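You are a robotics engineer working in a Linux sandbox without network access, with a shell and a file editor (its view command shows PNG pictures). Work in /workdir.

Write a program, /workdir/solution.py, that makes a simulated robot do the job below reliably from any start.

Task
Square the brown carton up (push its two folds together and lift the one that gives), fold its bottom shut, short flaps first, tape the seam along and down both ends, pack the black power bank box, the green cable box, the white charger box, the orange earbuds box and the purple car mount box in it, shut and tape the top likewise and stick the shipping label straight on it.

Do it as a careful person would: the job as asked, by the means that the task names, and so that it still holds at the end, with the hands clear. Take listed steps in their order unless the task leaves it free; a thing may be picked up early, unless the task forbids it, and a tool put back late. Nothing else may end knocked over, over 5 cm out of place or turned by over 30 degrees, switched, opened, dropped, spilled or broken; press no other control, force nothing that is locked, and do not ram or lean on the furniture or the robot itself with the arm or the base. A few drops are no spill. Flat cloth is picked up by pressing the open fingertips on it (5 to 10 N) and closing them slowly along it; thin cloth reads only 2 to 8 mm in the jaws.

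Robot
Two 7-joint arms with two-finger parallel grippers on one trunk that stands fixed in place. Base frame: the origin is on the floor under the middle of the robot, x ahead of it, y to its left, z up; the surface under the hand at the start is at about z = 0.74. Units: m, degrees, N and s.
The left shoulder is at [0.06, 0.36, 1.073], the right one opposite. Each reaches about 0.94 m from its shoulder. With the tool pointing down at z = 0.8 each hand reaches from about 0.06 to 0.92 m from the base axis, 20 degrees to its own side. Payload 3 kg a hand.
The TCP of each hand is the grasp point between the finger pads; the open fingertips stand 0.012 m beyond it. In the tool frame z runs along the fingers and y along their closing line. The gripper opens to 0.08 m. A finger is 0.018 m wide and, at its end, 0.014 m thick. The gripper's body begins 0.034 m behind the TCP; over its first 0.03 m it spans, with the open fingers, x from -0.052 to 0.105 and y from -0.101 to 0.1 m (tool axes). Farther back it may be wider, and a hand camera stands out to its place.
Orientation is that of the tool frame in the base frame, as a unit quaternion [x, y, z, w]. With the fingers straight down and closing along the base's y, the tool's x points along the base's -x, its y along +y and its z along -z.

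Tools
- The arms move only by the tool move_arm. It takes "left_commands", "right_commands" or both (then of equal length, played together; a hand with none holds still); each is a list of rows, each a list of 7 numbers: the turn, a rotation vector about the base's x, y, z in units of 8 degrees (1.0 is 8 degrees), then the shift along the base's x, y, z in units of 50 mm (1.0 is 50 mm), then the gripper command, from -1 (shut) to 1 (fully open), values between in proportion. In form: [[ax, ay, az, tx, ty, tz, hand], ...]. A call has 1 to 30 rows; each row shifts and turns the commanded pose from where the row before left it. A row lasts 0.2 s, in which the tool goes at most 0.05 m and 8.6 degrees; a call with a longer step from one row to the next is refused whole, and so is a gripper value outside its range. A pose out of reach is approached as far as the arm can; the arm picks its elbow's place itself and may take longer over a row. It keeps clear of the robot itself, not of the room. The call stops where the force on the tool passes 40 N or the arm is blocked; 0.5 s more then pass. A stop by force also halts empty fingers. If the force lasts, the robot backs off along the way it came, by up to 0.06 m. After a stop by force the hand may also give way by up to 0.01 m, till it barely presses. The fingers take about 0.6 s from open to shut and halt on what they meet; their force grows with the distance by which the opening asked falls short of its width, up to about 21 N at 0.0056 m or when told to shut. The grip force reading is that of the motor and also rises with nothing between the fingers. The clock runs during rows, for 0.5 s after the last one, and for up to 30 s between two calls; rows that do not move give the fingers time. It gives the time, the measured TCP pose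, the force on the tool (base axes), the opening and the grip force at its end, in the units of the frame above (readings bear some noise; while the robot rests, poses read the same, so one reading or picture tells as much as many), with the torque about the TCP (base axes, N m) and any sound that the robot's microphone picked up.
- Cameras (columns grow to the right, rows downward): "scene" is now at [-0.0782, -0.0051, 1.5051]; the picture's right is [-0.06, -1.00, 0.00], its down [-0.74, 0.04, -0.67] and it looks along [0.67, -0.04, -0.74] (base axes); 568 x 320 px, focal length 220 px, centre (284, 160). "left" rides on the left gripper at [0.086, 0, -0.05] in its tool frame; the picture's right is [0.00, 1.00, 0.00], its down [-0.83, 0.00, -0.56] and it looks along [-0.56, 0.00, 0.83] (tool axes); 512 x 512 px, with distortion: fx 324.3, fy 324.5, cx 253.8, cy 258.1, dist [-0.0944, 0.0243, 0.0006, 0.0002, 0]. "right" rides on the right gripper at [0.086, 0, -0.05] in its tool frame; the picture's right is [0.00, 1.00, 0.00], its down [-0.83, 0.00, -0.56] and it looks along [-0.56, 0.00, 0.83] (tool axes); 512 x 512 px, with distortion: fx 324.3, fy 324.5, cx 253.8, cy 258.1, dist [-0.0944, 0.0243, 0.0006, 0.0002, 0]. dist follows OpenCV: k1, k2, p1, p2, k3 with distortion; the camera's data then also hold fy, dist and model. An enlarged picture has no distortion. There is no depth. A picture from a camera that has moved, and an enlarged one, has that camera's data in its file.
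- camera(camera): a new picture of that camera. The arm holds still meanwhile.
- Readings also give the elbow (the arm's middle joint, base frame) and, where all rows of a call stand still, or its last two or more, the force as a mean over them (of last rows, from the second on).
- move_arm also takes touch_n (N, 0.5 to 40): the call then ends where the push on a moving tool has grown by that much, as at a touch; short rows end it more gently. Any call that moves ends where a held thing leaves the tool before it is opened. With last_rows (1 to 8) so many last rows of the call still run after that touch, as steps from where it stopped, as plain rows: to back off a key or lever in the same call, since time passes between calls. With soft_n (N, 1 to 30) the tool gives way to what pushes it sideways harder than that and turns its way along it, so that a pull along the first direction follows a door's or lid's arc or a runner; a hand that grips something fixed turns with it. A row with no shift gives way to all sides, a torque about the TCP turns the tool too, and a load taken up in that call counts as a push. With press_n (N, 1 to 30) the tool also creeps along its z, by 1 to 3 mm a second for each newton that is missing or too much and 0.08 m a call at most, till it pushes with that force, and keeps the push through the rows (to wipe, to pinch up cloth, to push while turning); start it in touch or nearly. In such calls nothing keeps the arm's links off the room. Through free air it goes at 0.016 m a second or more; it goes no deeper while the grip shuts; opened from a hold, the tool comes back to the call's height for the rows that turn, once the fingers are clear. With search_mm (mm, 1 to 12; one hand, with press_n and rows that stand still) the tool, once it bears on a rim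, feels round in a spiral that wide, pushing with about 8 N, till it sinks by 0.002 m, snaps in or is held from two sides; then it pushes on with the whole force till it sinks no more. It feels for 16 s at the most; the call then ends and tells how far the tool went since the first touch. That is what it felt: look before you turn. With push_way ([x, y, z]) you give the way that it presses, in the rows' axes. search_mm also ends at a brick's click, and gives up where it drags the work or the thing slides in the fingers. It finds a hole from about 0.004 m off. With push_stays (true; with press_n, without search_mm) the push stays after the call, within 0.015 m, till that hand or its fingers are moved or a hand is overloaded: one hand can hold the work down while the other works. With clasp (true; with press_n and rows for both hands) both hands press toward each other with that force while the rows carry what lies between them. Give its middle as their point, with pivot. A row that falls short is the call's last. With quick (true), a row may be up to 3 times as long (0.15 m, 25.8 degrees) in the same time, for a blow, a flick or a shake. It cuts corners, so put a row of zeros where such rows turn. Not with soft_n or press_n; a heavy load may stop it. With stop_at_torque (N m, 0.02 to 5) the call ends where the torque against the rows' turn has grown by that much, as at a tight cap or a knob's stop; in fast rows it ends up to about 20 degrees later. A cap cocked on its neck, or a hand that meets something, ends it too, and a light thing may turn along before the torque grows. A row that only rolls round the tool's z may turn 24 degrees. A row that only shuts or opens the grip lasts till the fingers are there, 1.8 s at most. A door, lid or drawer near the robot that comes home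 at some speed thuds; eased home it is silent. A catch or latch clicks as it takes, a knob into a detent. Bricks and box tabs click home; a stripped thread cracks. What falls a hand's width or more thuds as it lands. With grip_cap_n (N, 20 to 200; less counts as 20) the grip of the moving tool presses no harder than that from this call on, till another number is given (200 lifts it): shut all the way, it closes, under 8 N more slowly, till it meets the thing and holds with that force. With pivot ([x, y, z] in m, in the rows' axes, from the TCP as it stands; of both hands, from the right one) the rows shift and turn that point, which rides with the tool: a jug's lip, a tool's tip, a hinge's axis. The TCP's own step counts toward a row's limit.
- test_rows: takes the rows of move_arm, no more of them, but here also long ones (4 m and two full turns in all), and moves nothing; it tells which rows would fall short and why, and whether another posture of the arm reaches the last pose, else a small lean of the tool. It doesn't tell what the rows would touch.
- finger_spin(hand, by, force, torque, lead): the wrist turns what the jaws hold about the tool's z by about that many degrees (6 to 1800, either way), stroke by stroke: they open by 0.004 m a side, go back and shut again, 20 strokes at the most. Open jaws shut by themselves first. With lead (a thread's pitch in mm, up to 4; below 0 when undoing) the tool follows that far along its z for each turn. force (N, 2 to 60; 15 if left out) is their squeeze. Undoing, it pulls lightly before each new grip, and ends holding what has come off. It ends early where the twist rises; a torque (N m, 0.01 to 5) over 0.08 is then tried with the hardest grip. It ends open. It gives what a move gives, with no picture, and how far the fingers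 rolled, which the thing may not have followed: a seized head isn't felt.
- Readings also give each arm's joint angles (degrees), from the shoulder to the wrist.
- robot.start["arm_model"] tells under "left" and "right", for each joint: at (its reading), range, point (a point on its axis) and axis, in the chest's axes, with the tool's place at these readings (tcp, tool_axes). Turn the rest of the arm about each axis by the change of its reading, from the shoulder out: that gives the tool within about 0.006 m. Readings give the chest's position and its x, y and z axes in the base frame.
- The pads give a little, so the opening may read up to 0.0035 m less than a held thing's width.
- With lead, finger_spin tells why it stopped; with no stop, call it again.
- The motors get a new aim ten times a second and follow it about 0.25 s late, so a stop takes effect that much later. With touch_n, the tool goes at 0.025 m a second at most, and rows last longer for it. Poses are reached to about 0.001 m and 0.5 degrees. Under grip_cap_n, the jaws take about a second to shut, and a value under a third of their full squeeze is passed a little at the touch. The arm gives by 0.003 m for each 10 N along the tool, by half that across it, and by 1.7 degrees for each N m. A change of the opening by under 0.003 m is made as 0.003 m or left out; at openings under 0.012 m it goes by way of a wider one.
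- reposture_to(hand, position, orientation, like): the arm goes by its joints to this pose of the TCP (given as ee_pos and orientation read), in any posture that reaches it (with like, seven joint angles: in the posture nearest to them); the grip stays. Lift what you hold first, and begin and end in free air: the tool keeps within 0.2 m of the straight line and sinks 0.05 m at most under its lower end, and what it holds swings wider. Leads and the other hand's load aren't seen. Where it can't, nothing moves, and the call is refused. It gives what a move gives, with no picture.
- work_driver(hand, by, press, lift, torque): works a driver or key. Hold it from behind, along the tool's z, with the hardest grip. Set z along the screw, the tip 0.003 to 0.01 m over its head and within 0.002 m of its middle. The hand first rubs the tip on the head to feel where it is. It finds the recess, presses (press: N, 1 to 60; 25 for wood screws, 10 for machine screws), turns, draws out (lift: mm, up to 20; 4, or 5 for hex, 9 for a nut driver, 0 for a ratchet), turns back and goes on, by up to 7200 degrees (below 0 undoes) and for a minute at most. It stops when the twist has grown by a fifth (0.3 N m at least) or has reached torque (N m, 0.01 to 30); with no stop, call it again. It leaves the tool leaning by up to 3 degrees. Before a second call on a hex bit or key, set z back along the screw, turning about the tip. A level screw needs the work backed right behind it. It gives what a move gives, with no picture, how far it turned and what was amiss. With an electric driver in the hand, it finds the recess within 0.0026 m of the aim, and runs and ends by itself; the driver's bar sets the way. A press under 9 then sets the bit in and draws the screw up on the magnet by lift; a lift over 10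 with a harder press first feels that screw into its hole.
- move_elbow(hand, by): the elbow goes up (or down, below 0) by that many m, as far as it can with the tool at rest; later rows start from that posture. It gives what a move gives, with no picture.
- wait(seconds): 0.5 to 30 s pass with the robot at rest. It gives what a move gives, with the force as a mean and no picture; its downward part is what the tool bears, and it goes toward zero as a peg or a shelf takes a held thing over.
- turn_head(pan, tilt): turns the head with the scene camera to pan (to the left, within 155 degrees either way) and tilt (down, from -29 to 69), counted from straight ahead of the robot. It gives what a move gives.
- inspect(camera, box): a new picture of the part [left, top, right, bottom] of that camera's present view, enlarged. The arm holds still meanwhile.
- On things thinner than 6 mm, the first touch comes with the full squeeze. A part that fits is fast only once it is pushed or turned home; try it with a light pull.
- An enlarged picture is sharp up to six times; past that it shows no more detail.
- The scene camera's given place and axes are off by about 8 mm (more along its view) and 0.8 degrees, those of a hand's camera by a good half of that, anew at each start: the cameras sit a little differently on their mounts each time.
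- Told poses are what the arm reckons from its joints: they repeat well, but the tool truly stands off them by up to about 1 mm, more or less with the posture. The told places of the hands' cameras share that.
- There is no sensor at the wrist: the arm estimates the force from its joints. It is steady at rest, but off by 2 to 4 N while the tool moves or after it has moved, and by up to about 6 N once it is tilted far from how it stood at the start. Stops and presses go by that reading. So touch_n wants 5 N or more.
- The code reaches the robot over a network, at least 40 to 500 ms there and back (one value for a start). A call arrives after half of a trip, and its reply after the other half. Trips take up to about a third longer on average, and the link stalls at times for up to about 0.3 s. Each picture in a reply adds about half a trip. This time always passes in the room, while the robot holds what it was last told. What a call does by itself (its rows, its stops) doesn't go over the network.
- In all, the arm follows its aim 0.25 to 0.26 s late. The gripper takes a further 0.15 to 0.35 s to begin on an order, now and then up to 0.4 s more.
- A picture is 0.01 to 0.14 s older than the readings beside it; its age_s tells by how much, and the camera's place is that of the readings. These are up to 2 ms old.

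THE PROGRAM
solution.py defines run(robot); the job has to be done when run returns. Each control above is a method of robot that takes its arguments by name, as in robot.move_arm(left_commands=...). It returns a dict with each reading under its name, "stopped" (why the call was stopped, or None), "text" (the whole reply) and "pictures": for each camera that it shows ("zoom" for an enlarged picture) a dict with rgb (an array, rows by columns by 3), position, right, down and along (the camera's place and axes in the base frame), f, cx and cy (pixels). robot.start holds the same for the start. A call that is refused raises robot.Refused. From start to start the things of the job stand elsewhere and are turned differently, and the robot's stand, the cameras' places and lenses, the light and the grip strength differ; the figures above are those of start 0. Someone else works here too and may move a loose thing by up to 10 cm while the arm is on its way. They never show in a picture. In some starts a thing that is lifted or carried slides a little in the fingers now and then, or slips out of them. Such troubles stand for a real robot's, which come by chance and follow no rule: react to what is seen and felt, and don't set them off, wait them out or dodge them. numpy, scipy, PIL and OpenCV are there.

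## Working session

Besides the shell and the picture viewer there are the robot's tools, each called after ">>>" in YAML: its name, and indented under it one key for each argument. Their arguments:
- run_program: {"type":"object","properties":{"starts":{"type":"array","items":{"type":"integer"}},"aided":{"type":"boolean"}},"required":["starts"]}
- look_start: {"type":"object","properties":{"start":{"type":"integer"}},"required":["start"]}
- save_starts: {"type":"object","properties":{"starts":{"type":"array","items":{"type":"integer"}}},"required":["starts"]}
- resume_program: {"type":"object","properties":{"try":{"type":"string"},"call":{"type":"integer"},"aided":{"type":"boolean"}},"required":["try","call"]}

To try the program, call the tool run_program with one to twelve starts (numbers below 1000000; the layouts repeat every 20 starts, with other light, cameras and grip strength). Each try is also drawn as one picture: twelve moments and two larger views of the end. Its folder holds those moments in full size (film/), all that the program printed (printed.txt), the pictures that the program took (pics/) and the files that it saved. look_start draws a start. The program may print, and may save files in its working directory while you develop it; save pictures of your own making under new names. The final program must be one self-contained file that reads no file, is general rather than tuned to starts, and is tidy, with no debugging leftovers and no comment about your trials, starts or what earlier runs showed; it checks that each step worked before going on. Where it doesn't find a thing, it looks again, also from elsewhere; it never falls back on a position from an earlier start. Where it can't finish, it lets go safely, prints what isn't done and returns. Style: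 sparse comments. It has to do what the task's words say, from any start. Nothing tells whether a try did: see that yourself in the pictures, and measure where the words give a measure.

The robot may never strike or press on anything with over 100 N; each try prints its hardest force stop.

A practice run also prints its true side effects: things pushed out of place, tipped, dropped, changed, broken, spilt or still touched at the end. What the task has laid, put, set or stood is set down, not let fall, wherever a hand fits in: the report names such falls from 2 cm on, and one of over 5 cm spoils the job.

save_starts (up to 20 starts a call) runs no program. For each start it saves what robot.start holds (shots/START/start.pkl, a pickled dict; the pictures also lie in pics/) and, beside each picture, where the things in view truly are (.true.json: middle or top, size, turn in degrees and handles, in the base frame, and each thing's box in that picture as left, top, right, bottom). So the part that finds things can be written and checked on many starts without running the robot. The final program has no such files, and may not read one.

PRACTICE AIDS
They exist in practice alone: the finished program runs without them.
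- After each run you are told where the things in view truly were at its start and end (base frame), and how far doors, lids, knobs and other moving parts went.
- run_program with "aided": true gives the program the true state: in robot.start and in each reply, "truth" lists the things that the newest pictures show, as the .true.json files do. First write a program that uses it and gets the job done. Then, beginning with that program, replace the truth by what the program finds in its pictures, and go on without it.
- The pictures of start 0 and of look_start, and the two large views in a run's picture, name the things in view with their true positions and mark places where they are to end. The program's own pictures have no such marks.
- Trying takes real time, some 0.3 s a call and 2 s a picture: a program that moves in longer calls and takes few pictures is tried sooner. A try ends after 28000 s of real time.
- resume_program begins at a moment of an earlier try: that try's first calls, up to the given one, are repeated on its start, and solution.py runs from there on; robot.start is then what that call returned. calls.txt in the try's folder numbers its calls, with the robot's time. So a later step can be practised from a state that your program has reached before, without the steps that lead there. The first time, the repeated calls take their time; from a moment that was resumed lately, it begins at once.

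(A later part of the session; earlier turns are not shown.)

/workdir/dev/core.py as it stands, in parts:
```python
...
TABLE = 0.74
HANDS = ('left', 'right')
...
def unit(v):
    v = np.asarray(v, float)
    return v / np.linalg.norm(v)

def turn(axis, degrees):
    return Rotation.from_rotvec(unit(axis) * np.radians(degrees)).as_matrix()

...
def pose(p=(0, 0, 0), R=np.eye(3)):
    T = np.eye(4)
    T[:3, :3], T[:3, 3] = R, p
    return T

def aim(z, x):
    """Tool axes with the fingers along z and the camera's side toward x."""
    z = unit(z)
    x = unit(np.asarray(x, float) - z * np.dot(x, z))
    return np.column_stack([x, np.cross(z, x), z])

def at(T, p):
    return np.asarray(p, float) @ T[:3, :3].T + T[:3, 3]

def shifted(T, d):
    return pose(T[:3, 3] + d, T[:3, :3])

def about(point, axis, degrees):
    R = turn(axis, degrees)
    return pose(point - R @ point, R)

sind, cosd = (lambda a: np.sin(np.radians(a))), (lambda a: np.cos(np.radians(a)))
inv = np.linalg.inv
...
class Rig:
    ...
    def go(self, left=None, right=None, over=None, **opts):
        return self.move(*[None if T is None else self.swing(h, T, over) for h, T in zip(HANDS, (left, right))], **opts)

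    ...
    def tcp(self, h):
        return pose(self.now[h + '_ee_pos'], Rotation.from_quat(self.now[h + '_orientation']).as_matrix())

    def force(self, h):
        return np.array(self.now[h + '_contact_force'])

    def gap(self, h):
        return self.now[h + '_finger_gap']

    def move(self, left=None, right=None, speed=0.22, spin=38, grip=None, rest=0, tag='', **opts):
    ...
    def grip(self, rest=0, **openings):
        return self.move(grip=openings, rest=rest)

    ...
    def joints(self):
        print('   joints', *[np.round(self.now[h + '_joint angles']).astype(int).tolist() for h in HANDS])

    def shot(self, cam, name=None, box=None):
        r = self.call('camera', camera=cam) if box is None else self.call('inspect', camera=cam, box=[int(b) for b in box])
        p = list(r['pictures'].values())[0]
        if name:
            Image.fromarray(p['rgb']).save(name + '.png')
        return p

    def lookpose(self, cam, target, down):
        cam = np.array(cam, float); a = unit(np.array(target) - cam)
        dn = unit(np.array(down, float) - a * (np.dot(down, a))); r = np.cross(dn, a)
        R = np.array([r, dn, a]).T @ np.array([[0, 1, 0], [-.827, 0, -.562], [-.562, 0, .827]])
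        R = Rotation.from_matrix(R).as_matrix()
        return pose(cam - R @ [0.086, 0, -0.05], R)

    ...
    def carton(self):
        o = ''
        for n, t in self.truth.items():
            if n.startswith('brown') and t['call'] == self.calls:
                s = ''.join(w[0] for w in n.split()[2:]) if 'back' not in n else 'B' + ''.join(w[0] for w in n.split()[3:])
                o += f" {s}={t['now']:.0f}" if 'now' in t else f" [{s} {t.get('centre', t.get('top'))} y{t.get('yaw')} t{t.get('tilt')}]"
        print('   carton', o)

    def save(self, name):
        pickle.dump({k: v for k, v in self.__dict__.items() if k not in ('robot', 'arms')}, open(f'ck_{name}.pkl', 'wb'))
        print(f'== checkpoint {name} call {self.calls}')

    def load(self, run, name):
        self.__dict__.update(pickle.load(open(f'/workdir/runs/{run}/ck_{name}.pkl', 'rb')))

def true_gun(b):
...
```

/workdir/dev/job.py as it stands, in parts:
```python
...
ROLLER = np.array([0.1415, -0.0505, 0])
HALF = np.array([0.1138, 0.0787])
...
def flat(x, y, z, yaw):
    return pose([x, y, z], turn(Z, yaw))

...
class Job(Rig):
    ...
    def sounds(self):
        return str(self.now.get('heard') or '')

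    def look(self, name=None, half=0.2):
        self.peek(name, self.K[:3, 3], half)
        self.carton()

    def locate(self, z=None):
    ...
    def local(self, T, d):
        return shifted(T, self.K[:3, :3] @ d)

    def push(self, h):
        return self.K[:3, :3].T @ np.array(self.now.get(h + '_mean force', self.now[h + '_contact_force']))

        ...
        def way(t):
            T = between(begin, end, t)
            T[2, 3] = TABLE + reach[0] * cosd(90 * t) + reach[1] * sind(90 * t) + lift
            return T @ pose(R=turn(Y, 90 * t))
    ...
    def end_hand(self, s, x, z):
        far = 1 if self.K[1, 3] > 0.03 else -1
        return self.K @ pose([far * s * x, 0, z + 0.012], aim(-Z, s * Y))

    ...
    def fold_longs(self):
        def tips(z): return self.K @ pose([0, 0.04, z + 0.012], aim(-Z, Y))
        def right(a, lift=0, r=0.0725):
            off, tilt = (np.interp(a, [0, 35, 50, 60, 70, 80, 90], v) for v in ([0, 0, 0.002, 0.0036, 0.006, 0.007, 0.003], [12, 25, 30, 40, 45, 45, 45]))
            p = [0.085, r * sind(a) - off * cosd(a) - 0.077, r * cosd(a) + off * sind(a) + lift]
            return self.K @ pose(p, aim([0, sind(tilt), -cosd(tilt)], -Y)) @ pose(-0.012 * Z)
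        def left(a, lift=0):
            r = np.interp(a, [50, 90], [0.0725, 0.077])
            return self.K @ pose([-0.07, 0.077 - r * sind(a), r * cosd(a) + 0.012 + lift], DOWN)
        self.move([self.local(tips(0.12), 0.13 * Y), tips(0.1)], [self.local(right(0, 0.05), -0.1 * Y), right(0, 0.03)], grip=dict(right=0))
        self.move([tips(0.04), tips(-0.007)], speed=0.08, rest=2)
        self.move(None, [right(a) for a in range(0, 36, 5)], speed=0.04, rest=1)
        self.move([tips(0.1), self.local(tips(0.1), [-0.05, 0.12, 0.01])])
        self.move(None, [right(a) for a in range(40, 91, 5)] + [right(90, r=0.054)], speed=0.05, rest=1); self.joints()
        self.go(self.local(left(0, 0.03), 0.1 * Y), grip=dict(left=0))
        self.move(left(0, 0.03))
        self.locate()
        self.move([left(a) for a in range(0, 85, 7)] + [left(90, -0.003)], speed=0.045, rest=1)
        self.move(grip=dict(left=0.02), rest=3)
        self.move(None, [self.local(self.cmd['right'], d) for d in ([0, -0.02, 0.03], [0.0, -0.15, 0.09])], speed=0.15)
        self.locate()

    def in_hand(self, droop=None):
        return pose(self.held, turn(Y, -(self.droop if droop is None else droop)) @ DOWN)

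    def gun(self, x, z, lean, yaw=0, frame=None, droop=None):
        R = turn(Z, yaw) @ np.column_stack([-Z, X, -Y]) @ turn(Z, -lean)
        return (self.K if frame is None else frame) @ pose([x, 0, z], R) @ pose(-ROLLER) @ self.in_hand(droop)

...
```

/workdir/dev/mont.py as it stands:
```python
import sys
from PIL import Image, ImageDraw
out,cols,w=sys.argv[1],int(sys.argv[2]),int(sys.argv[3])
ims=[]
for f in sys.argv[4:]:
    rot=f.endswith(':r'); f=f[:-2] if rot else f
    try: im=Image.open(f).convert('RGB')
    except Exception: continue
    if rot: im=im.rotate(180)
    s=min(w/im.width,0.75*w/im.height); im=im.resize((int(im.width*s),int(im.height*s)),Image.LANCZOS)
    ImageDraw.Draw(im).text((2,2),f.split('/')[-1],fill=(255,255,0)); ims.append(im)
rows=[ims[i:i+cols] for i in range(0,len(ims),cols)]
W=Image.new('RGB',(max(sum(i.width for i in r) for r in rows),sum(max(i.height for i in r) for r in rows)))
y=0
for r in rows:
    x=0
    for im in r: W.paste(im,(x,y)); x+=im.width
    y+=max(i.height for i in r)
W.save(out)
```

```bash
cd /workdir
python3 - <<'E'
s=open('dev/job.py').read()
s=s.replace("""        far = 1 if self.K[1, 3] > 0.03 else -1
        return self.K @ pose([far * s * x,""","""        return self.K @ pose([-s * x,""")
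s=s.replace("[right(90, r=0.054)]","[right(90, r=0.066)]").replace("[12, 25, 30, 40, 45, 45, 45]","[12, 25, 30, 40, 45, 48, 50]")
a=s.index("    def gun(self")
s=s[:a]+'''    def gun(self, x, z, lean, twist=0, yaw=0, frame=None, droop=None):
        R = turn(Z, yaw) @ np.column_stack([-Z, X, -Y]) @ turn(Z, -lean)
        return (self.K if frame is None else frame) @ pose([x, 0, z], R) @ pose(-ROLLER) @ about(self.held, Z, -twist) @ self.in_hand(droop)

    def roll(self, *way, speed=0.03, spin=20, say=True):
        self.verbose = False
        self.move(right=[self.gun(*w) for w in way], speed=speed, spin=spin, rest=3)
        self.verbose = True
        F, heard = self.push('right'), self.sounds()
        o = f"#{self.calls} {np.round(way[-1], 4).tolist()} F{np.round(F, 1).tolist()} M{self.now['right_moment'][1]} g{self.gap('right') * 1000:.1f} {heard}"
        if say:
            self.shot('right'); t = self.truth['red tape gun']; T = self.tcp('right')
            c, h = np.array(t['centre']), np.array(t['handles'][0]); v = T[:3, 1]
            u = unit(c - h - 0.0164 * v); v = unit(v - u * (u @ v)); G = pose(c, np.column_stack([u, v, np.cross(u, v)])); g = inv(G) @ T
            o += f" true {np.round(at(inv(self.K) @ G, ROLLER), 4).tolist()} tw{np.degrees(np.arcsin(g[0, 1])):.1f} dr{np.degrees(np.arcsin(g[0, 2])):.1f} u{g[0, 3]:.4f}"
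        print(o)
        return heard

    def see_gun(self):
        self.shot('right'); g = true_gun(self)
        self.held, self.droop = g[:3, 3], np.degrees(np.arcsin(g[0, 2]))

    def take_gun(self):
        G = self.G
        self.held, self.droop = np.array([-0.033, -0.0165, 0.006]), -9
        level = G @ self.in_hand()
        grasp = G @ pose(self.held, turn(X, -10) @ self.in_hand()[:3, :3])
        self.go(right=shifted(grasp, 0.1 * Z), over=self.K[2, 3] + 0.1, grip=dict(right=0.055))
        self.move(right=grasp, speed=0.1)
        self.grip(right=0, rest=5)
        self.move(right=shifted(level, 0.1 * Z), speed=0.06, rest=1)
        self.move(right=shifted(level, 0.24 * Z))
        spot = flat(np.clip(G[0, 3], 0.52, 0.6), G[1, 3] - 0.02, TABLE, -45)
        def stand(z, droop): return self.gun(0, 0, -10, frame=spot @ pose(z * Z, turn(X, -22)), droop=droop)
        self.go(right=stand(0.08, 0)); self.joints()
        self.see_gun()
        if self.droop > -6:
            self.move(right=stand(0.03, self.droop), speed=0.1)
            self.move(right=stand(0.017, self.droop), speed=0.03, rest=2)
            self.move(right=stand(0.017, -12), spin=25, rest=2)
            self.move(right=stand(0.04, -12), speed=0.05, rest=1)
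            self.see_gun(); self.joints()
        self.move(right=stand(self.K[2, 3] - TABLE + 0.06, self.droop))
        self.move(right=self.gun(0.16, 0.05, 15)); self.joints()

    def lean_on(self, T, force):
        """Brings the left hand down at T until it presses with about that force."""
        self.move(shifted(T, 0.003 * Z), speed=0.06, rest=3)
        for _ in range(4):
            lack = force - self.push('left')[2]
            if abs(lack) < 3:
                break
            self.move(shifted(self.cmd['left'], -np.clip(lack / 3000, -0.005, 0.005) * Z), speed=0.03, rest=3)
'''
open('dev/job.py','w').write(s)
E
cat > solution.py <<'E'
import sys; sys.path.insert(0,'/workdir/dev')
from job import *
def run(robot):
    b=Job(robot); b.load('062_start17' if robot.start['left_ee_pos'][0]<0.4 else '062_start18','shut'); b.strict=False
    b.cmd['left']=b.tcp('left'); b.lean_on(shifted(b.cmd['left'],-0.005*Z),12)
    b.take_gun(); b.locate(); b.save('gun')
    n=45
    b.roll((0.15,0.02,n),(0.14,-0.05,n),speed=0.1,spin=35); b.joints()
    b.roll((0.125,-0.05,n))
    for k,tw in enumerate((1,2,3,4,5,6,7,8)):
        if b.roll((0.125,-0.05+0.002*(k%2),n,tw,2.5*(-1)**k),spin=8): break
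    b.save('far')
    b.roll((0.125,-0.03,n,tw)); b.roll((0.125,-0.01,35,tw)); b.roll((0.125,0.003,30,tw))
    b.roll((0.122,0.011,22,tw/2)); b.roll((0.114,0.0135,15,0)); b.roll((0.10,0.013,12,0)); b.roll((0.03,0.013,5,0)); b.look('a')
    b.save('top')
E
```

```text
(no output)
```

>>> resume_program:
  try: "062_start17"
  call: 49
  aided: true

```text
start 17: the program ran to its end; ended at 178 s after 39 calls; force stops 0; side effects: order carton back bottom is still touched; order carton front bottom is still touched; tape gun is still touched; picture: runs/063_start17/film.png
truly, at the start (base frame, m): brown carton middle [0.401, 0.025, 0.742], turned -65.0 degrees; black power bank box middle [0.397, 0.256, 0.762], turned -94.0 degrees; brown carton inside top [0.361, 0.006, 0.818], turned -65.0 degrees; green cable box middle [0.485, 0.363, 0.76], turned -94.0 degrees; white charger box middle [0.515, 0.252, 0.765], turned -92.0 degrees; orange earbuds box middle [0.6, 0.359, 0.763], turned -92.0 degrees; purple car mount box middle [0.612, 0.249, 0.765], turned -90.0 degrees; shipping label middle [0.479, -0.507, 0.815], turned -83.0 degrees; leaflet middle [0.79, -0.035, 0.873], turned -90.0 degrees; picking mat middle [0.498, 0.307, 0.744], turned -92.0 degrees; brown carton back top flap middle [0.545, -0.073, 0.751], turned to 0.0 degrees (shut 90.0, open 0.0); brown carton left top flap middle [0.463, 0.093, 0.748], turned to 0.0 degrees (shut 90.0, open 0.0); brown carton back wall middle [0.465, -0.111, 0.751], turned to 178.0 degrees (shut 90.0, open 0.0); red tape gun middle [0.499, -0.308, 0.769], turned 12.0 degrees; brown carton front top flap middle [0.481, 0.063, 0.742], turned to 0.0 degrees (shut 90.0, open 0.0); brown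 carton left wall middle [0.386, 0.057, 0.748], turned to 2.0 degrees (shut 90.0, open 0.0)
truly, at the end (base frame, m): brown carton middle [0.42, 0.038, 0.866], turned 168.0 degrees; black power bank box middle [0.397, 0.256, 0.762], turned -94.0 degrees; green cable box middle [0.485, 0.363, 0.76], turned -94.0 degrees; white charger box middle [0.515, 0.252, 0.765], turned -92.0 degrees; orange earbuds box middle [0.6, 0.359, 0.763], turned -92.0 degrees; purple car mount box middle [0.612, 0.249, 0.765], turned -90.0 degrees; shipping label middle [0.479, -0.507, 0.815], turned -83.0 degrees; brown carton right bottom flap middle [0.329, -0.023, 0.913], turned to 90.0 degrees (shut 90.0, open 0.0); red tape gun middle [0.498, -0.056, 1.066], turned 167.0 degrees; brown carton back bottom flap middle [0.39, -0.074, 0.917], turned to 90.3 degrees (shut 90.0, open 0.0); brown carton right wall middle [0.292, -0.014, 0.866], turned to 87.5 degrees (shut 90.0, open 0.0); brown carton front bottom flap middle [0.412, 0.0, 0.917], turned to 90.3 degrees (shut 90.0, open 0.0); brown carton back wall middle [0.382, -0.111, 0.866], turned to 92.5 degrees (shut 90.0, open 0.0); brown carton right top flap middle [0.292, -0.013, 0.781], turned to 0.0 degrees (shut 90.0, open 0.0); brown carton back top flap middle [0.383, -0.107, 0.777], turned to 6.8 degrees (shut 90.0, open 0.0); brown carton front top flap middle [0.42, 0.038, 0.778], turned to -0.2 degrees (shut 90.0, open 0.0)
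truly, parts that move: brown carton back top flap turns from 90 (shut) to 0 (open) degrees: 0 at the start, 0 to 12.7 on the way, 6.8 at the end; brown carton left top flap turns from 90 (shut) to 0 (open) degrees: 0 at the start, 0 to 0 on the way, 0 at the end; brown carton back wall turns from 90 (shut) to 0 (open) degrees: 178 at the start, 45 to 178 on the way, 92.5 at the end; brown carton front top flap turns from 90 (shut) to 0 (open) degrees: 0 at the start, -1.2 to 1.9 on the way, -0.2 at the end; brown carton left wall turns from 90 (shut) to 0 (open) degrees: 2 at the start, 2 to 135 on the way, 87.5 at the end; brown carton back bottom flap turns from 90 (shut) to 0 (open) degrees: 0 at the start, 0 to 90.3 on the way, 90.3 at the end; brown carton left bottom flap turns from 90 (shut) to 0 (open) degrees: 0 at the start, 0 to 120.2 on the way, 90 at the end; brown carton front bottom flap turns from 90 (shut) to 0 (open) degrees: 0 at the start, 0 to 90.3 on the way, 90.3 at the end
 e[0, 1, 0] 0d F[0.5, 3.7, -4.4] g22.0/21 
#57 t137  | r [0.566, -0.287, 0.986] e[1, 0, -1] 0d F[0.2, 0.9, -0.3] g22.0/21 
   joints [-35, -21, 91, 141, 32, 43, 22] [-7, -4, 6, 148, 114, 48, 25]
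   grasp in gun [-0.033  -0.0169  0.0048] droop -6.6 twist 0.2 roller [ 0.508 -0.342  0.827] 62 True
#59 t139  | r [0.567, -0.285, 1.142] e[1, 1, -2] 0d F[0.3, -0.6, -1.4] g22.0/21 
#60 t141  | r [0.638, -0.091, 1.125] e[1, 1, -2] 0d F[-1.3, -1.4, -2.0] g22.0/21 
   joints [-35, -21, 91, 141, 32, 43, 22] [-1, 11, 11, 122, 109, 76, 58]
   carton  [ [0.42, 0.038, 0.866] y168.0 t90] [i [0.405, -0.038, 0.911] y168.0 tNone] Bw=92 Bbf=90 lbf=90 fbf=90 rw=88 rbf=90 rtf=0
   moved [ 0.0002 -0.001 ] 0.0 True
== checkpoint gun call 61
#62 [0.14, -0.05, 45.0] F[-1.0, -0.4, -0.3] M0.26 g22.0  true [0.1415, -0.0001, -0.052] tw0.3 dr-6.8 u-0.0333
   joints [-35, -21, 91, 141, 32, 43, 22] [-2, 34, 11, 112, 109, 76, 75]
#64 [0.125, -0.05, 45.0] F[1.9, -1.5, -2.4] M0.07 g22.0  true [0.1262, -0.0001, -0.052] tw0.3 dr-6.8 u-0.0337
#66 [0.125, -0.05, 45.0, 1.0, 2.5] F[0.6, -1.9, -2.2] M0.08 g22.0  true [0.1248, 0.0003, -0.0494] tw0.2 dr-6.8 u-0.0334
#68 [0.125, -0.048, 45.0, 2.0, -2.5] F[-0.4, 0.5, -1.1] M0.16 g22.0  true [0.1235, -0.0018, -0.0455] tw0.3 dr-7.1 u-0.0333
#70 [0.125, -0.05, 45.0, 3.0, 2.5] F[1.6, -1.7, 0.1] M0.05 g22.0  true [0.1239, -0.0001, -0.0473] tw0.8 dr-6.8 u-0.0336
#72 [0.125, -0.048, 45.0, 4.0, -2.5] F[3.3, 0.6, -1.0] M-0.16 g22.0 rip true [0.1223, 0.0005, -0.0422] tw0.8 dr-6.7 u-0.0335
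== checkpoint far call 73
#74 [0.125, -0.03, 45.0, 4.0] F[4.1, -2.0, -2.9] M-0.33 g22.0 rip true [0.1222, 0.0016, -0.0258] tw1.0 dr-6.7 u-0.0345
#76 [0.125, -0.01, 35.0, 4.0] F[4.3, -1.8, -2.0] M-0.08 g22.2 rip true [0.123, 0.0016, -0.0072] tw1.6 dr-6.6 u-0.0338
#78 [0.125, 0.003, 30.0, 4.0] F[1.0, -1.6, -3.4] M0.28 g22.0  true [0.1179, 0.0002, 0.0086] tw0.9 dr-7.0 u-0.0339
#80 [0.122, 0.011, 22.0, 2.0] F[-0.2, -1.1, -3.1] M0.33 g22.0  true [0.1191, 0.0, 0.0112] tw0.6 dr-6.8 u-0.0343
#82 [0.114, 0.0135, 15.0, 0.0] F[0.5, -2.8, -3.5] M0.01 g22.0  true [0.1172, 0.002, 0.0103] tw0.9 dr-6.5 u-0.0337
#84 [0.1, 0.013, 12.0, 0.0] F[2.2, -1.1, 4.6] M0.76 g22.0 rip true [0.0997, 0.0025, 0.0127] tw0.1 dr-6.8 u-0.0339
#86 [0.03, 0.013, 5.0, 0.0] F[1.2, -0.6, 5.0] M0.7 g22.0 rip, rip true [0.0322, 0.0014, 0.0124] tw0.6 dr-6.9 u-0.0337
   carton  [ [0.42, 0.038, 0.866] y168.0 t90] [i [0.404, -0.038, 0.911] y168.0 tNone] Bw=92 Bbf=90 lbf=90 fbf=90 rw=88 rbf=90 rtf=0
== checkpoint top call 88
```

```bash
cd /workdir; cut -c1-200 runs/063_start17/printed.txt | head -36
```

```text
#50 t114  | l [0.334, -0.023, 0.931] e[0, -1, 0] 0d F[-6.0, 3.5, 23.4] g19.9/0 
#51 t116  | l [0.334, -0.023, 0.931] e[0, -1, -2] 0d F[-1.0, 1.5, 10.8] g19.9/0 
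#52 t122  | r [0.471, -0.329, 0.876] e[1, 2, 1] 0d F[-0.5, -0.1, 1.3] g54.7/0 
#53 t124  | r [0.47, -0.33, 0.775] e[0, 1, 0] 0d F[-1.1, 1.9, 2.1] g54.7/0 
#54 t126  | r [0.47, -0.329, 0.776] e[0, 2, 1] 0d F[-1.0, 3.5, 3.1] g24.3/21 
#55 t129  | r [0.47, -0.329, 0.875] e[0, 2, 0] 0d F[0.1, 0.7, -3.5] g22.0/21 
#56 t131  | r [0.47, -0.33, 1.015] e[0, 1, 0] 0d F[0.5, 3.7, -4.4] g22.0/21 
#57 t137  | r [0.566, -0.287, 0.986] e[1, 0, -1] 0d F[0.2, 0.9, -0.3] g22.0/21 
   joints [-35, -21, 91, 141, 32, 43, 22] [-7, -4, 6, 148, 114, 48, 25]
   grasp in gun [-0.033  -0.0169  0.0048] droop -6.6 twist 0.2 roller [ 0.508 -0.342  0.827] 62 True
#59 t139  | r [0.567, -0.285, 1.142] e[1, 1, -2] 0d F[0.3, -0.6, -1.4] g22.0/21 
#60 t141  | r [0.638, -0.091, 1.125] e[1, 1, -2] 0d F[-1.3, -1.4, -2.0] g22.0/21 
   joints [-35, -21, 91, 141, 32, 43, 22] [-1, 11, 11, 122, 109, 76, 58]
   carton  [ [0.42, 0.038, 0.866] y168.0 t90] [i [0.405, -0.038, 0.911] y168.0 tNone] Bw=92 Bbf=90 lbf=90 fbf=90 rw=88 rbf=90 rtf=0
   moved [ 0.0002 -0.001 ] 0.0 True
== checkpoint gun call 61
#62 [0.14, -0.05, 45.0] F[-1.0, -0.4, -0.3] M0.26 g22.0  true [0.1415, -0.0001, -0.052] tw0.3 dr-6.8 u-0.0333
   joints [-35, -21, 91, 141, 32, 43, 22] [-2, 34, 11, 112, 109, 76, 75]
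#64 [0.125, -0.05, 45.0] F[1.9, -1.5, -2.4] M0.07 g22.0  true [0.1262, -0.0001, -0.052] tw0.3 dr-6.8 u-0.0337
#66 [0.125, -0.05, 45.0, 1.0, 2.5] F[0.6, -1.9, -2.2] M0.08 g22.0  true [0.1248, 0.0003, -0.0494] tw0.2 dr-6.8 u-0.0334
#68 [0.125, -0.048, 45.0, 2.0, -2.5] F[-0.4, 0.5, -1.1] M0.16 g22.0  true [0.1235, -0.0018, -0.0455] tw0.3 dr-7.1 u-0.0333
#70 [0.125, -0.05, 45.0, 3.0, 2.5] F[1.6, -1.7, 0.1] M0.05 g22.0  true [0.1239, -0.0001, -0.0473] tw0.8 dr-6.8 u-0.0336
#72 [0.125, -0.048, 45.0, 4.0, -2.5] F[3.3, 0.6, -1.0] M-0.16 g22.0 rip true [0.1223, 0.0005, -0.0422] tw0.8 dr-6.7 u-0.0335
== checkpoint far call 73
#74 [0.125, -0.03, 45.0, 4.0] F[4.1, -2.0, -2.9] M-0.33 g22.0 rip true [0.1222, 0.0016, -0.0258] tw1.0 dr-6.7 u-0.0345
#76 [0.125, -0.01, 35.0, 4.0] F[4.3, -1.8, -2.0] M-0.08 g22.2 rip true [0.123, 0.0016, -0.0072] tw1.6 dr-6.6 u-0.0338
#78 [0.125, 0.003, 30.0, 4.0] F[1.0, -1.6, -3.4] M0.28 g22.0  true [0.1179, 0.0002, 0.0086] tw0.9 dr-7.0 u-0.0339
#80 [0.122, 0.011, 22.0, 2.0] F[-0.2, -1.1, -3.1] M0.33 g22.0  true [0.1191, 0.0, 0.0112] tw0.6 dr-6.8 u-0.0343
#82 [0.114, 0.0135, 15.0, 0.0] F[0.5, -2.8, -3.5] M0.01 g22.0  true [0.1172, 0.002, 0.0103] tw0.9 dr-6.5 u-0.0337
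#84 [0.1, 0.013, 12.0, 0.0] F[2.2, -1.1, 4.6] M0.76 g22.0 rip true [0.0997, 0.0025, 0.0127] tw0.1 dr-6.8 u-0.0339
#86 [0.03, 0.013, 5.0, 0.0] F[1.2, -0.6, 5.0] M0.7 g22.0 rip, rip true [0.0322, 0.0014, 0.0124] tw0.6 dr-6.9 u-0.0337
   carton  [ [0.42, 0.038, 0.866] y168.0 t90] [i [0.404, -0.038, 0.911] y168.0 tNone] Bw=92 Bbf=90 lbf=90 fbf=90 rw=88 rbf=90 rtf=0
== checkpoint top call 88
```

```bash
cd /workdir; cat >> dev/job.py <<'E'

    def rolled(self, x, z, normal, lean, load=1, yaw=0):
        """Gun setting that presses the roller on the point (x, z), whose normal leans by that much from the vertical."""
        axis = lean + 10.6
        sink = 0.0015 * load * cosd(axis - normal)
        return (x + 0.01 * sind(normal) - sink * sind(axis), z + 0.01 * cosd(normal) - sink * cosd(axis), lean, -6 * load * sind(axis - normal), yaw)

    def side_press(self, z):
        return self.K @ pose([0, 0.06, z + 0.004], aim([0, -sind(15), -cosd(15)], Y)) @ pose(-0.012 * Z)

    def tape(self):
        R, end, top = self.rolled, HALF[0], 0.0025
        self.roll((0.15, 0.02, 45), (0.14, -0.054, 45), speed=0.1, spin=35); self.joints()
        self.roll(R(end, -0.054, 90, 45, 0.3))
        for k, load in enumerate((0.8, 1.1, 1.4, 1.7, 2.0, 2.3)):
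            if 'rip' in self.roll(R(end, -0.054 + 0.002 * (k % 2), 90, 45, load, 2.5 * (-1) ** k), spin=8): break
        self.roll(R(end, -0.04, 90, 45, load), R(end, -0.015, 90, 44, load))
        self.roll(R(end, top, 90, 40, load), R(end, top, 60, 35), R(end, top, 30, 28))
        self.roll(R(end, top, 0, 20), R(0.09, top, 0, 10))
        self.roll(R(0.03, top, 0, -5))
        self.save('top')
        self.tape2()

    def tape2(self):
        R, end, top = self.rolled, HALF[0], 0.0025
        away = self.local(self.cmd['left'], [0, 0.13, 0.04])
        self.move([shifted(self.cmd['left'], 0.04 * Z), away])
        self.go(self.local(self.side_press(0.04), [-0.03, 0.07, 0]), grip=dict(left=0.07))
        self.move(self.side_press(0.02))
        self.lean_on(self.side_press(0), 14)
        d = np.array([max(0, min(0.6, self.edge + 0.275) - self.K[0, 3]), 0, 0])
        if d[0] > 0.01:
            self.move(*[shifted(self.cmd[h], d) for h in HANDS], speed=0.06, rest=2)
            self.K = shifted(self.K, d)
        self.locate()
        self.roll(R(0.02, top, 0, -8), R(-0.04, top, 0, -28), R(-0.09, top, 0, -45))
        self.roll(R(-end, top, 0, -55), R(-end, top, -30, -62)); self.joints()
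        self.roll(R(-end, top, -60, -68), R(-end, top, -90, -72)); self.joints()
        self.roll(R(-end, -0.02, -90, -70))
        self.roll(R(-end, -0.062, -90, -55)); self.joints()
        self.save('down')
        for lean in (-50, -45, -41, -37, -33, -29):
            if 'snap' in self.roll(R(-end, -0.062, -90, lean)): break
        self.joints()
        self.roll((-0.15, -0.055, -40), (-0.15, 0.04, -35), speed=0.1)
        self.move([self.side_press(0.04), self.local(self.side_press(0.12), 0.1 * Y)])

    def return_gun(self):
        G = shifted(self.G, 0.02 * Y)
        self.move(right=self.local(self.cmd['right'], [0.1, -0.15, 0.03]))
        self.go(right=shifted(G @ self.in_hand(), 0.1 * Z), over=self.K[2, 3] + 0.13)
        self.see_gun()
        self.move(right=shifted(G @ self.in_hand(), 0.012 * Z), speed=0.1)
        self.move(right=G @ self.in_hand(), speed=0.03, rest=3)
        self.grip(right=0.05, rest=3)
        self.move(right=shifted(G @ self.in_hand(), 0.12 * Z), speed=0.1)
        self.shot('right'); t = self.truth['red tape gun']; print('gun', t['centre'], t['yaw'], t['tilt'])
        self.G = flat(*t['centre'], t['yaw'])

    def views(self, name):
        K = self.K
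        self.go(self.lookpose(at(K, [0.2, 0.17, 0.12]), at(K, [0.06, 0, -0.03]), -Z), over=K[2, 3] + 0.14); self.shot('left', name + '_far')
        self.move(self.local(self.cmd['left'], [-0.1, 0.12, 0.05]))
        self.look(name + '_near', 0.13)
E
cat > solution.py <<'E'
import sys; sys.path.insert(0,'/workdir/dev')
from job import *
def run(robot):
    b=Job(robot); b.load('063_start17','gun'); b.strict=False
    b.tape(); b.save('cut'); b.return_gun(); b.save('taped'); b.views('a')
E
```

```text
(no output)
```

>>> resume_program:
  try: "063_start17"
  call: 61
  aided: true

```text
start 17: the program crashed; ended at 241 s after 57 calls; force stops 1, the hardest at 43 N; side effects: none; picture: runs/064_start17/film.png
truly, at the start (base frame, m): brown carton middle [0.401, 0.025, 0.742], turned -65.0 degrees; black power bank box middle [0.397, 0.256, 0.762], turned -94.0 degrees; brown carton inside top [0.361, 0.006, 0.818], turned -65.0 degrees; green cable box middle [0.485, 0.363, 0.76], turned -94.0 degrees; white charger box middle [0.515, 0.252, 0.765], turned -92.0 degrees; orange earbuds box middle [0.6, 0.359, 0.763], turned -92.0 degrees; purple car mount box middle [0.612, 0.249, 0.765], turned -90.0 degrees; shipping label middle [0.479, -0.507, 0.815], turned -83.0 degrees; leaflet middle [0.79, -0.035, 0.873], turned -90.0 degrees; picking mat middle [0.498, 0.307, 0.744], turned -92.0 degrees; brown carton back top flap middle [0.545, -0.073, 0.751], turned to 0.0 degrees (shut 90.0, open 0.0); brown carton left top flap middle [0.463, 0.093, 0.748], turned to 0.0 degrees (shut 90.0, open 0.0); brown carton back wall middle [0.465, -0.111, 0.751], turned to 178.0 degrees (shut 90.0, open 0.0); red tape gun middle [0.499,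 -0.308, 0.769], turned 12.0 degrees; brown carton front top flap middle [0.481, 0.063, 0.742], turned to 0.0 degrees (shut 90.0, open 0.0); brown carton left wall middle [0.386, 0.057, 0.748], turned to 2.0 degrees (shut 90.0, open 0.0)
truly, at the end (base frame, m): brown carton middle [0.557, 0.031, 0.866], turned 160.0 degrees; black power bank box middle [0.397, 0.256, 0.762], turned -94.0 degrees; brown carton inside top [0.531, -0.042, 0.911], turned 160.0 degrees; green cable box middle [0.485, 0.363, 0.76], turned -94.0 degrees; white charger box middle [0.515, 0.252, 0.765], turned -92.0 degrees; orange earbuds box middle [0.6, 0.359, 0.763], turned -92.0 degrees; purple car mount box middle [0.612, 0.249, 0.765], turned -90.0 degrees; shipping label middle [0.479, -0.507, 0.815], turned -83.0 degrees; red tape gun middle [0.501, -0.292, 0.769], turned -2.0 degrees; brown carton front bottom flap middle [0.544, -0.005, 0.917], turned to 90.3 degrees (shut 90.0, open 0.0); brown carton back wall middle [0.499, -0.112, 0.866], turned to 92.6 degrees (shut 90.0, open 0.0); brown carton right bottom flap middle [0.458, -0.017, 0.913], turned to 90.4 degrees (shut 90.0, open 0.0); brown carton back top flap middle [0.499, -0.112, 0.778], turned to -0.2 degrees (shut 90.0, open 0.0); label feeder middle [0.505, -0.504, 0.777], turned -83.0 degrees; brown carton back bottom flap middle [0.512, -0.076, 0.917], turned to 90.2 degrees (shut 90.0, open 0.0); brown carton left bottom flap middle [0.598, -0.064, 0.913], turned to 90.0 degrees (shut 90.0, open 0.0)
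truly, parts that move: brown carton back top flap turns from 90 (shut) to 0 (open) degrees: 0 at the start, -0.2 to 7.8 on the way, -0.2 at the end; brown carton left top flap turns from 90 (shut) to 0 (open) degrees: 0 at the start, 0 to 0 on the way, 0 at the end; brown carton back wall turns from 90 (shut) to 0 (open) degrees: 178 at the start, 92.5 to 178 on the way, 92.6 at the end; brown carton front top flap turns from 90 (shut) to 0 (open) degrees: 0 at the start, 0 to 10.2 on the way, 0.4 at the end; brown carton left wall turns from 90 (shut) to 0 (open) degrees: 2 at the start, 2 to 87.5 on the way, 87.4 at the end; brown carton right bottom flap turns from 90 (shut) to 0 (open) degrees: 89.7 at the start, 89.7 to 92.3 on the way, 90.4 at the end; brown carton back bottom flap turns from 90 (shut) to 0 (open) degrees: 88.6 at the start, 88.6 to 90.3 on the way, 90.2 at the end; brown carton right wall turns from 90 (shut) to 0 (open) degrees: 87.5 at the start, 87.4 to 87.5 on the way, 87.4 at the end
.3  true [-0.1632, 0.0113, -0.0581] tw-16.6 dr-4.2 u-0.0209
   joints [0, 21, 33, 118, 5, 39, -75] [14, -9, 29, 162, 148, 75, -18]
#108 [-0.15, 0.04, -35.0] F[-0.5, -2.1, -1.6] M0.33 g24.3  true [-0.2068, 0.0116, 0.0379] tw-16.9 dr-4.5 u-0.0203
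#110 t226  | l [0.575, 0.125, 1.052] e[-3, 1, 0] 0d F[-0.4, -0.5, 0.3] g70.1/0 {'hardest press of base, trunk or arm so far': '45 N'}
== checkpoint cut call 110
#111 t227  | r [0.353, -0.133, 1.15] e[-2, 0, 0] 1d F[-0.9, -0.8, 0.7] g24.3/21 {'hardest press of base, trunk or arm so far': '45 N'}
#112 t233  | r [0.469, -0.311, 0.874] e[-1, 0, 0] 1d F[-1.4, 2.7, -2.7] g23.9/21 {'hardest press of base, trunk or arm so far': '45 N'}
   grasp in gun [-0.0202 -0.0151  0.0138] droop 1.6 twist -13.6 roller [ 0.626 -0.35   0.839] 9 True
#114 t235  | r [0.48, -0.307, 0.794] e[-2, 0, 0] 1d F[-0.7, 0.1, -1.4] g23.9/21 {'hardest press of base, trunk or arm so far': '45 N'}
#115 t237  | r [0.48, -0.307, 0.782] e[-3, 0, 0] 1d F[-0.5, 0.4, -2.0] g23.8/21 {'hardest press of base, trunk or arm so far': '45 N'}
#116 t239  | r [0.48, -0.307, 0.782] e[-2, 0, -1] 1d F[-0.5, 0.5, 1.8] g49.8/0 {'hardest press of base, trunk or arm so far': '45 N'}
#117 t241  | r [0.48, -0.307, 0.902] e[-2, 0, -1] 1d F[-0.9, -0.9, -1.5] g49.8/0 {'hardest press of base, trunk or arm so far': '45 N'}
gun [0.501, -0.292, 0.769] -2.0 0
== checkpoint taped call 118
Traceback (most recent call last):
  File "solution.py", line 5, in run
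    b.tape(); b.save('cut'); b.return_gun(); b.save('taped'); b.views('a')
                                                              ~~~~~~~^^^^^
  File "/workdir/dev/job.py", line 273, in views
    self.go(self.lookpose(at(K, [0.2, 0.17, 0.12]), at(K, [0.06, 0, -0.03]), -Z), over=K[2, 3] + 0.14); self.shot('left', name + '_far')
    ~~~~~~~^^^^^^^^^^^^^^^^^^^^^^^^^^^^^^^^^^^^^^^^^^^^^^^^^^^^^^^^^^^^^^^^^^^^^^^^^^^^^^^^^^^^^^^^^^^
  File "/workdir/dev/core.py", line 115, in go
    return self.move(*[None if T is None else self.swing(h, T, over) for h, T in zip(HANDS, (left, right))], **opts)
                                              ~~~~~~~~~~^^^^^^^^^^^^
  File "/workdir/dev/core.py", line 108, in swing
    raise Stuck(f'a pose is out of the {h} arm\'s reach')
core.Stuck: a pose is out of the left arm's reach
```

```bash
cd /workdir; cut -c1-170 runs/064_start17/printed.txt | head -32; python3 dev/mont.py tmp/m.png 2 640 runs/064_start17/a_far.png runs/064_start17/a_near.png
```

```text
#62 [0.14, -0.054, 45.0] F[-0.9, -0.2, -0.8] M0.26 g22.0  true [0.1415, 0.0002, -0.056] tw0.3 dr-6.7 u-0.0337
   joints [-35, -21, 91, 141, 32, 43, 22] [-2, 34, 11, 112, 109, 76, 75]
#64 [0.1235, -0.0542, 45.0, 1.0169, 0.0] F[2.4, -1.5, -2.4] M0.09 g22.0  true [0.123, 0.0014, -0.0538] tw0.5 dr-6.5 u-0.0339
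#66 [0.123, -0.0546, 45.0, 2.7118, 2.5] F[4.1, -1.6, -1.8] M-0.27 g22.0  true [0.1237, 0.0015, -0.0532] tw1.0 dr-6.2 u-0.0337
#68 [0.1227, -0.0528, 45.0, 3.7288, -2.5] F[4.2, 1.1, -1.4] M-0.21 g22.0 rip true [0.1222, 0.0006, -0.0493] tw1.0 dr-7.0 u-0.0334
#70 [0.1227, -0.0158, 44.0, 3.8233, 0.0] F[3.1, -0.3, -2.7] M-0.16 g22.2 rip true [0.1226, -0.0, -0.0151] tw2.0 dr-7.0 u-0.0343
#72 [0.1179, 0.01, 28.0, -0.8972, 0.0] F[1.0, -1.1, -2.9] M0.26 g22.0 rip true [0.1221, 0.0001, 0.0053] tw0.4 dr-7.0 u-0.0342
#74 [0.0895, 0.0112, 10.0, -2.111, 0.0] F[6.5, -1.3, 7.5] M-0.48 g23.2 rip true [0.1197, 0.0029, 0.0037] tw5.1 dr-6.2 u-0.0349
#76 [0.0299, 0.011, -5.0, -0.5855, 0.0] F[0.8, -1.7, 7.6] M-0.46 g28.3 rip true [0.0928, 0.0144, 0.0147] tw17.9 dr-2.7 u-0.0375
== checkpoint top call 77
#78 t170  | l [0.36, 0.105, 0.966] e[-1, 0, -6] 0d F[-0.5, -1.4, 1.4] g19.9/0 
#79 t175  | l [0.402, 0.098, 0.966] e[-2, -1, -6] 0d F[-0.4, -0.1, 1.3] g70.1/0 
#80 t176  | l [0.417, 0.022, 0.946] e[-1, -1, -6] 0d F[0.7, 1.0, 0.9] g70.1/0 {'heard': 'rip'}
#81 t178  | l [0.417, 0.022, 0.932] e[-1, -1, -3] 0d F[-2.5, 0.3, 8.4] g70.3/1 
#82 t180  | l [0.417, 0.023, 0.932] e[-1, -1, -2] 0d F[-3.6, -0.1, 13.2] g70.3/0 
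#83 t183  | l [0.565, 0.023, 0.931] e[-3, -1, -3] 0d F[-7.7, 1.1, 10.3] g70.3/0 | r [0.602, -0.051, 1.107] e[0, 2, 2] 0d F[-0.5, -0.1, 6.8] g22.4/21 {'heard': 'rip'}
   carton  [ [0.549, 0.043, 0.865] y160.0 t90] [i [0.523, -0.029, 0.911] y160.0 tNone] Bw=93 lw=87 Bbf=90 lbf=90 fbf=90 rw=87 rbf=90
   moved [-0.0332  0.0022] -8.0 True
#85 [-0.0893, 0.0115, -45.0, 3.3898, 0.0] F[4.8, -3.9, -0.8] M0.62 g25.6 rip, rip, rip, rip true [-0.053, -0.0034, 0.0152] tw-13.6 dr-6.3 u-0.0277
#87 [-0.1177, 0.0103, -62.0, 2.1893, 0.0] F[4.3, -4.9, -4.8] M0.46 g29.1 rip true [-0.1001, -0.0072, 0.0129] tw-26.7 dr-6.1 u-0.0233
   joints [0, 21, 33, 118, 4, 39, -75] [6, -12, 20, 154, 138, 71, 5]
#89 [-0.1226, 0.0019, -72.0, -2.8722, 0.0] F[1.3, -2.3, -4.1] M0.39 g26.6  true [-0.1105, 0.0096, 0.0116] tw-29.1 dr-0.6 u-0.0235
   joints [0, 21, 33, 118, 5, 39, -75] [7, -13, 21, 156, 140, 72, 2]
#92 [-0.1227, -0.0207, -70.0, -3.0542, 0.0] F[1.3, 0.5, -0.5] M0.41 g24.3  true [-0.1612, 0.0139, -0.0478] tw-16.7 dr-3.8 u-0.0203
#94 [-0.1231, -0.0627, -55.0, -4.2868, 0.0] F[-2.1, -0.4, -0.6] M0.54 g24.3  true [-0.1638, 0.0123, -0.0766] tw-16.5 dr-4.1 u-0.0201
   joints [0, 21, 33, 118, 5, 39, -75] [17, -5, 36, 165, 156, 78, -50]
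== checkpoint down call 95
#96 [-0.1232, -0.0627, -50.0, -4.6364, 0.0] F[-0.5, 0.3, -0.8] M0.42 g24.3  true [-0.1646, 0.0105, -0.0732] tw-16.6 dr-4.4 u-0.0200
#98 [-0.1233, -0.0627, -45.0, -4.9507, 0.0] F[-0.2, -1.5, -2.1] M0.52 g24.3  true [-0.163, 0.0116, -0.0694] tw-16.3 dr-4.2 u-0.0206
#100 [-0.1234, -0.0627, -41.0, -5.1751, 0.0] F[-0.6, -0.6, -1.6] M0.34 g24.3  true [-0.1648, 0.0116, -0.0667] tw-16.8 dr-4.1 u-0.0203
#102 [-0.1235, -0.0626, -37.0, -5.3743, 0.0] F[-0.1, -0.2, -1.1] M0.62 g24.3  true [-0.1648, 0.0106, -0.0643] tw-17.1 dr-4.3 u-0.0209
#104 [-0.1236, -0.0625, -33.0, -5.5473, 0.0] F[-0.9, -2.1, -0.7] M0.51 g24.3  true [-0.1642, 0.0115, -0.061] tw-17.0 dr-4.4 u-0.0203Traceback (most recent call last):
  File "/workdir/dev/mont.py", line 13, in <module>
    W=Image.new('RGB',(max(sum(i.width for i in r) for r in rows),sum(max(i.height for i in r) for r in rows)))
                       ~~~^^^^^^^^^^^^^^^^^^^^^^^^^^^^^^^^^^^^^^^
ValueError: max() iterable argument is empty
```

View /workdir/tmp/m.png

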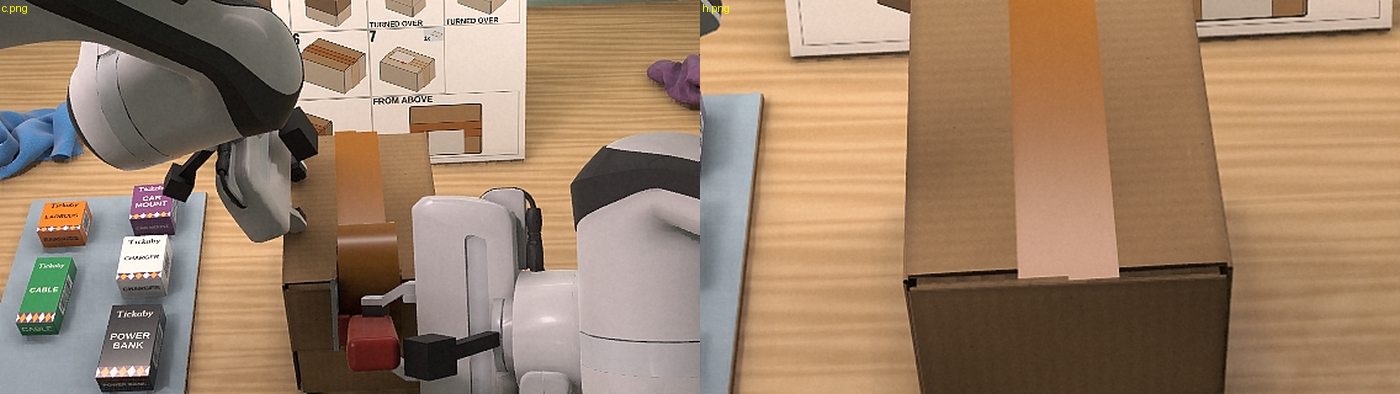

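```bash
cd /workdir; ls runs/064_start17/film; grep -n "stop" runs/064_start17/calls.txt | cut -c1-300 | head; sed -n 28,34p runs/064_start17/calls.txt | cut -c1-250; python3 - <<'E'
from PIL import Image
im=Image.open('/workdir/runs/064_start17/film.png').crop((0,0,1280,600)); im.save('/workdir/tmp/m.png')
E
```

```text
00_113s.png
01_122s.png
02_129s.png
03_144s.png
04_154s.png
05_163s.png
06_175s.png
07_189s.png
08_201s.png
09_224s.png
10_237s.png
11_241s.png
28 65.4 s move_arm
29 67.5 s move_arm
30 68.8 s move_arm
31 70.1 s move_arm
32 71.4 s move_arm
33 72.7 s move_arm
34 78.5 s move_arm
```

View /workdir/tmp/m.png

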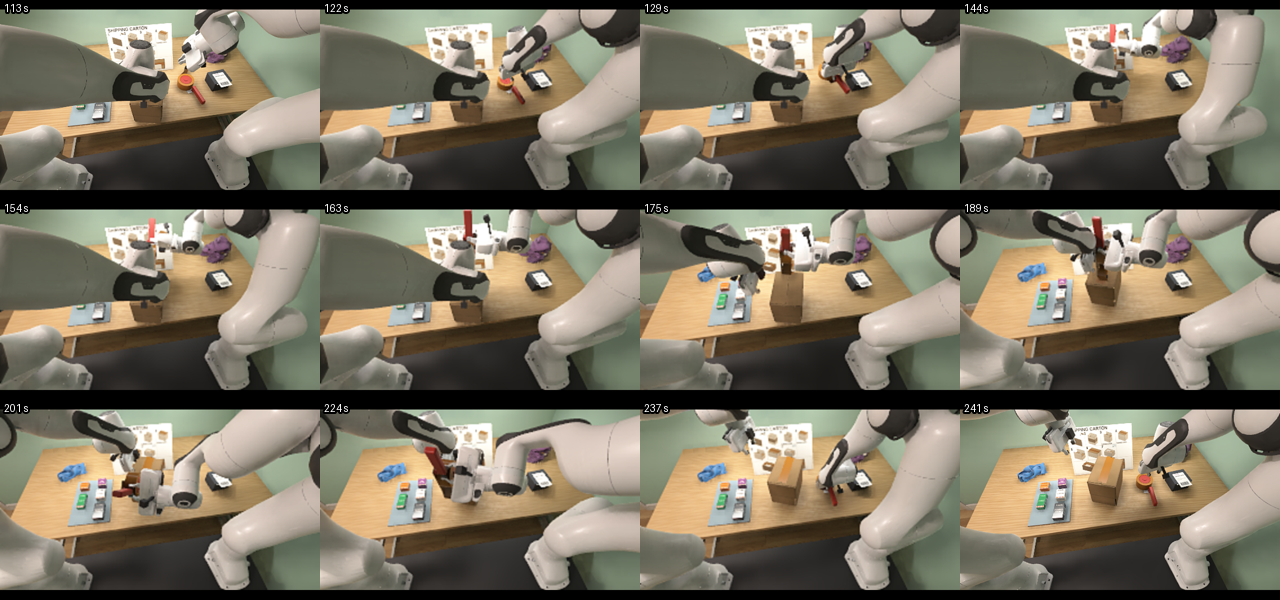

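```bash
cd /workdir; sed -n 89,94p runs/064_start17/calls.txt; python3 - <<'E'
from PIL import Image
W=Image.new('RGB',(1136,640))
for i,n in enumerate(['08_201s','09_224s']):
    im=Image.open(f'/workdir/runs/064_start17/film/{n}.png'); print(im.size)
    w,h=im.size
    W.paste(im.crop((int(w*.25),int(h*.1),int(w*.75),int(h*.85))).resize((568,480)),(568*i,0))
W.crop((0,0,1136,480)).save('/workdir/tmp/m.png')
E
```

```text
89 193.8 s move_arm
90 194.0 s camera
91 200.8 s move_arm
92 204.2 s move_arm
93 204.4 s camera
94 206.8 s move_arm
(640, 400)
(640, 400)
```

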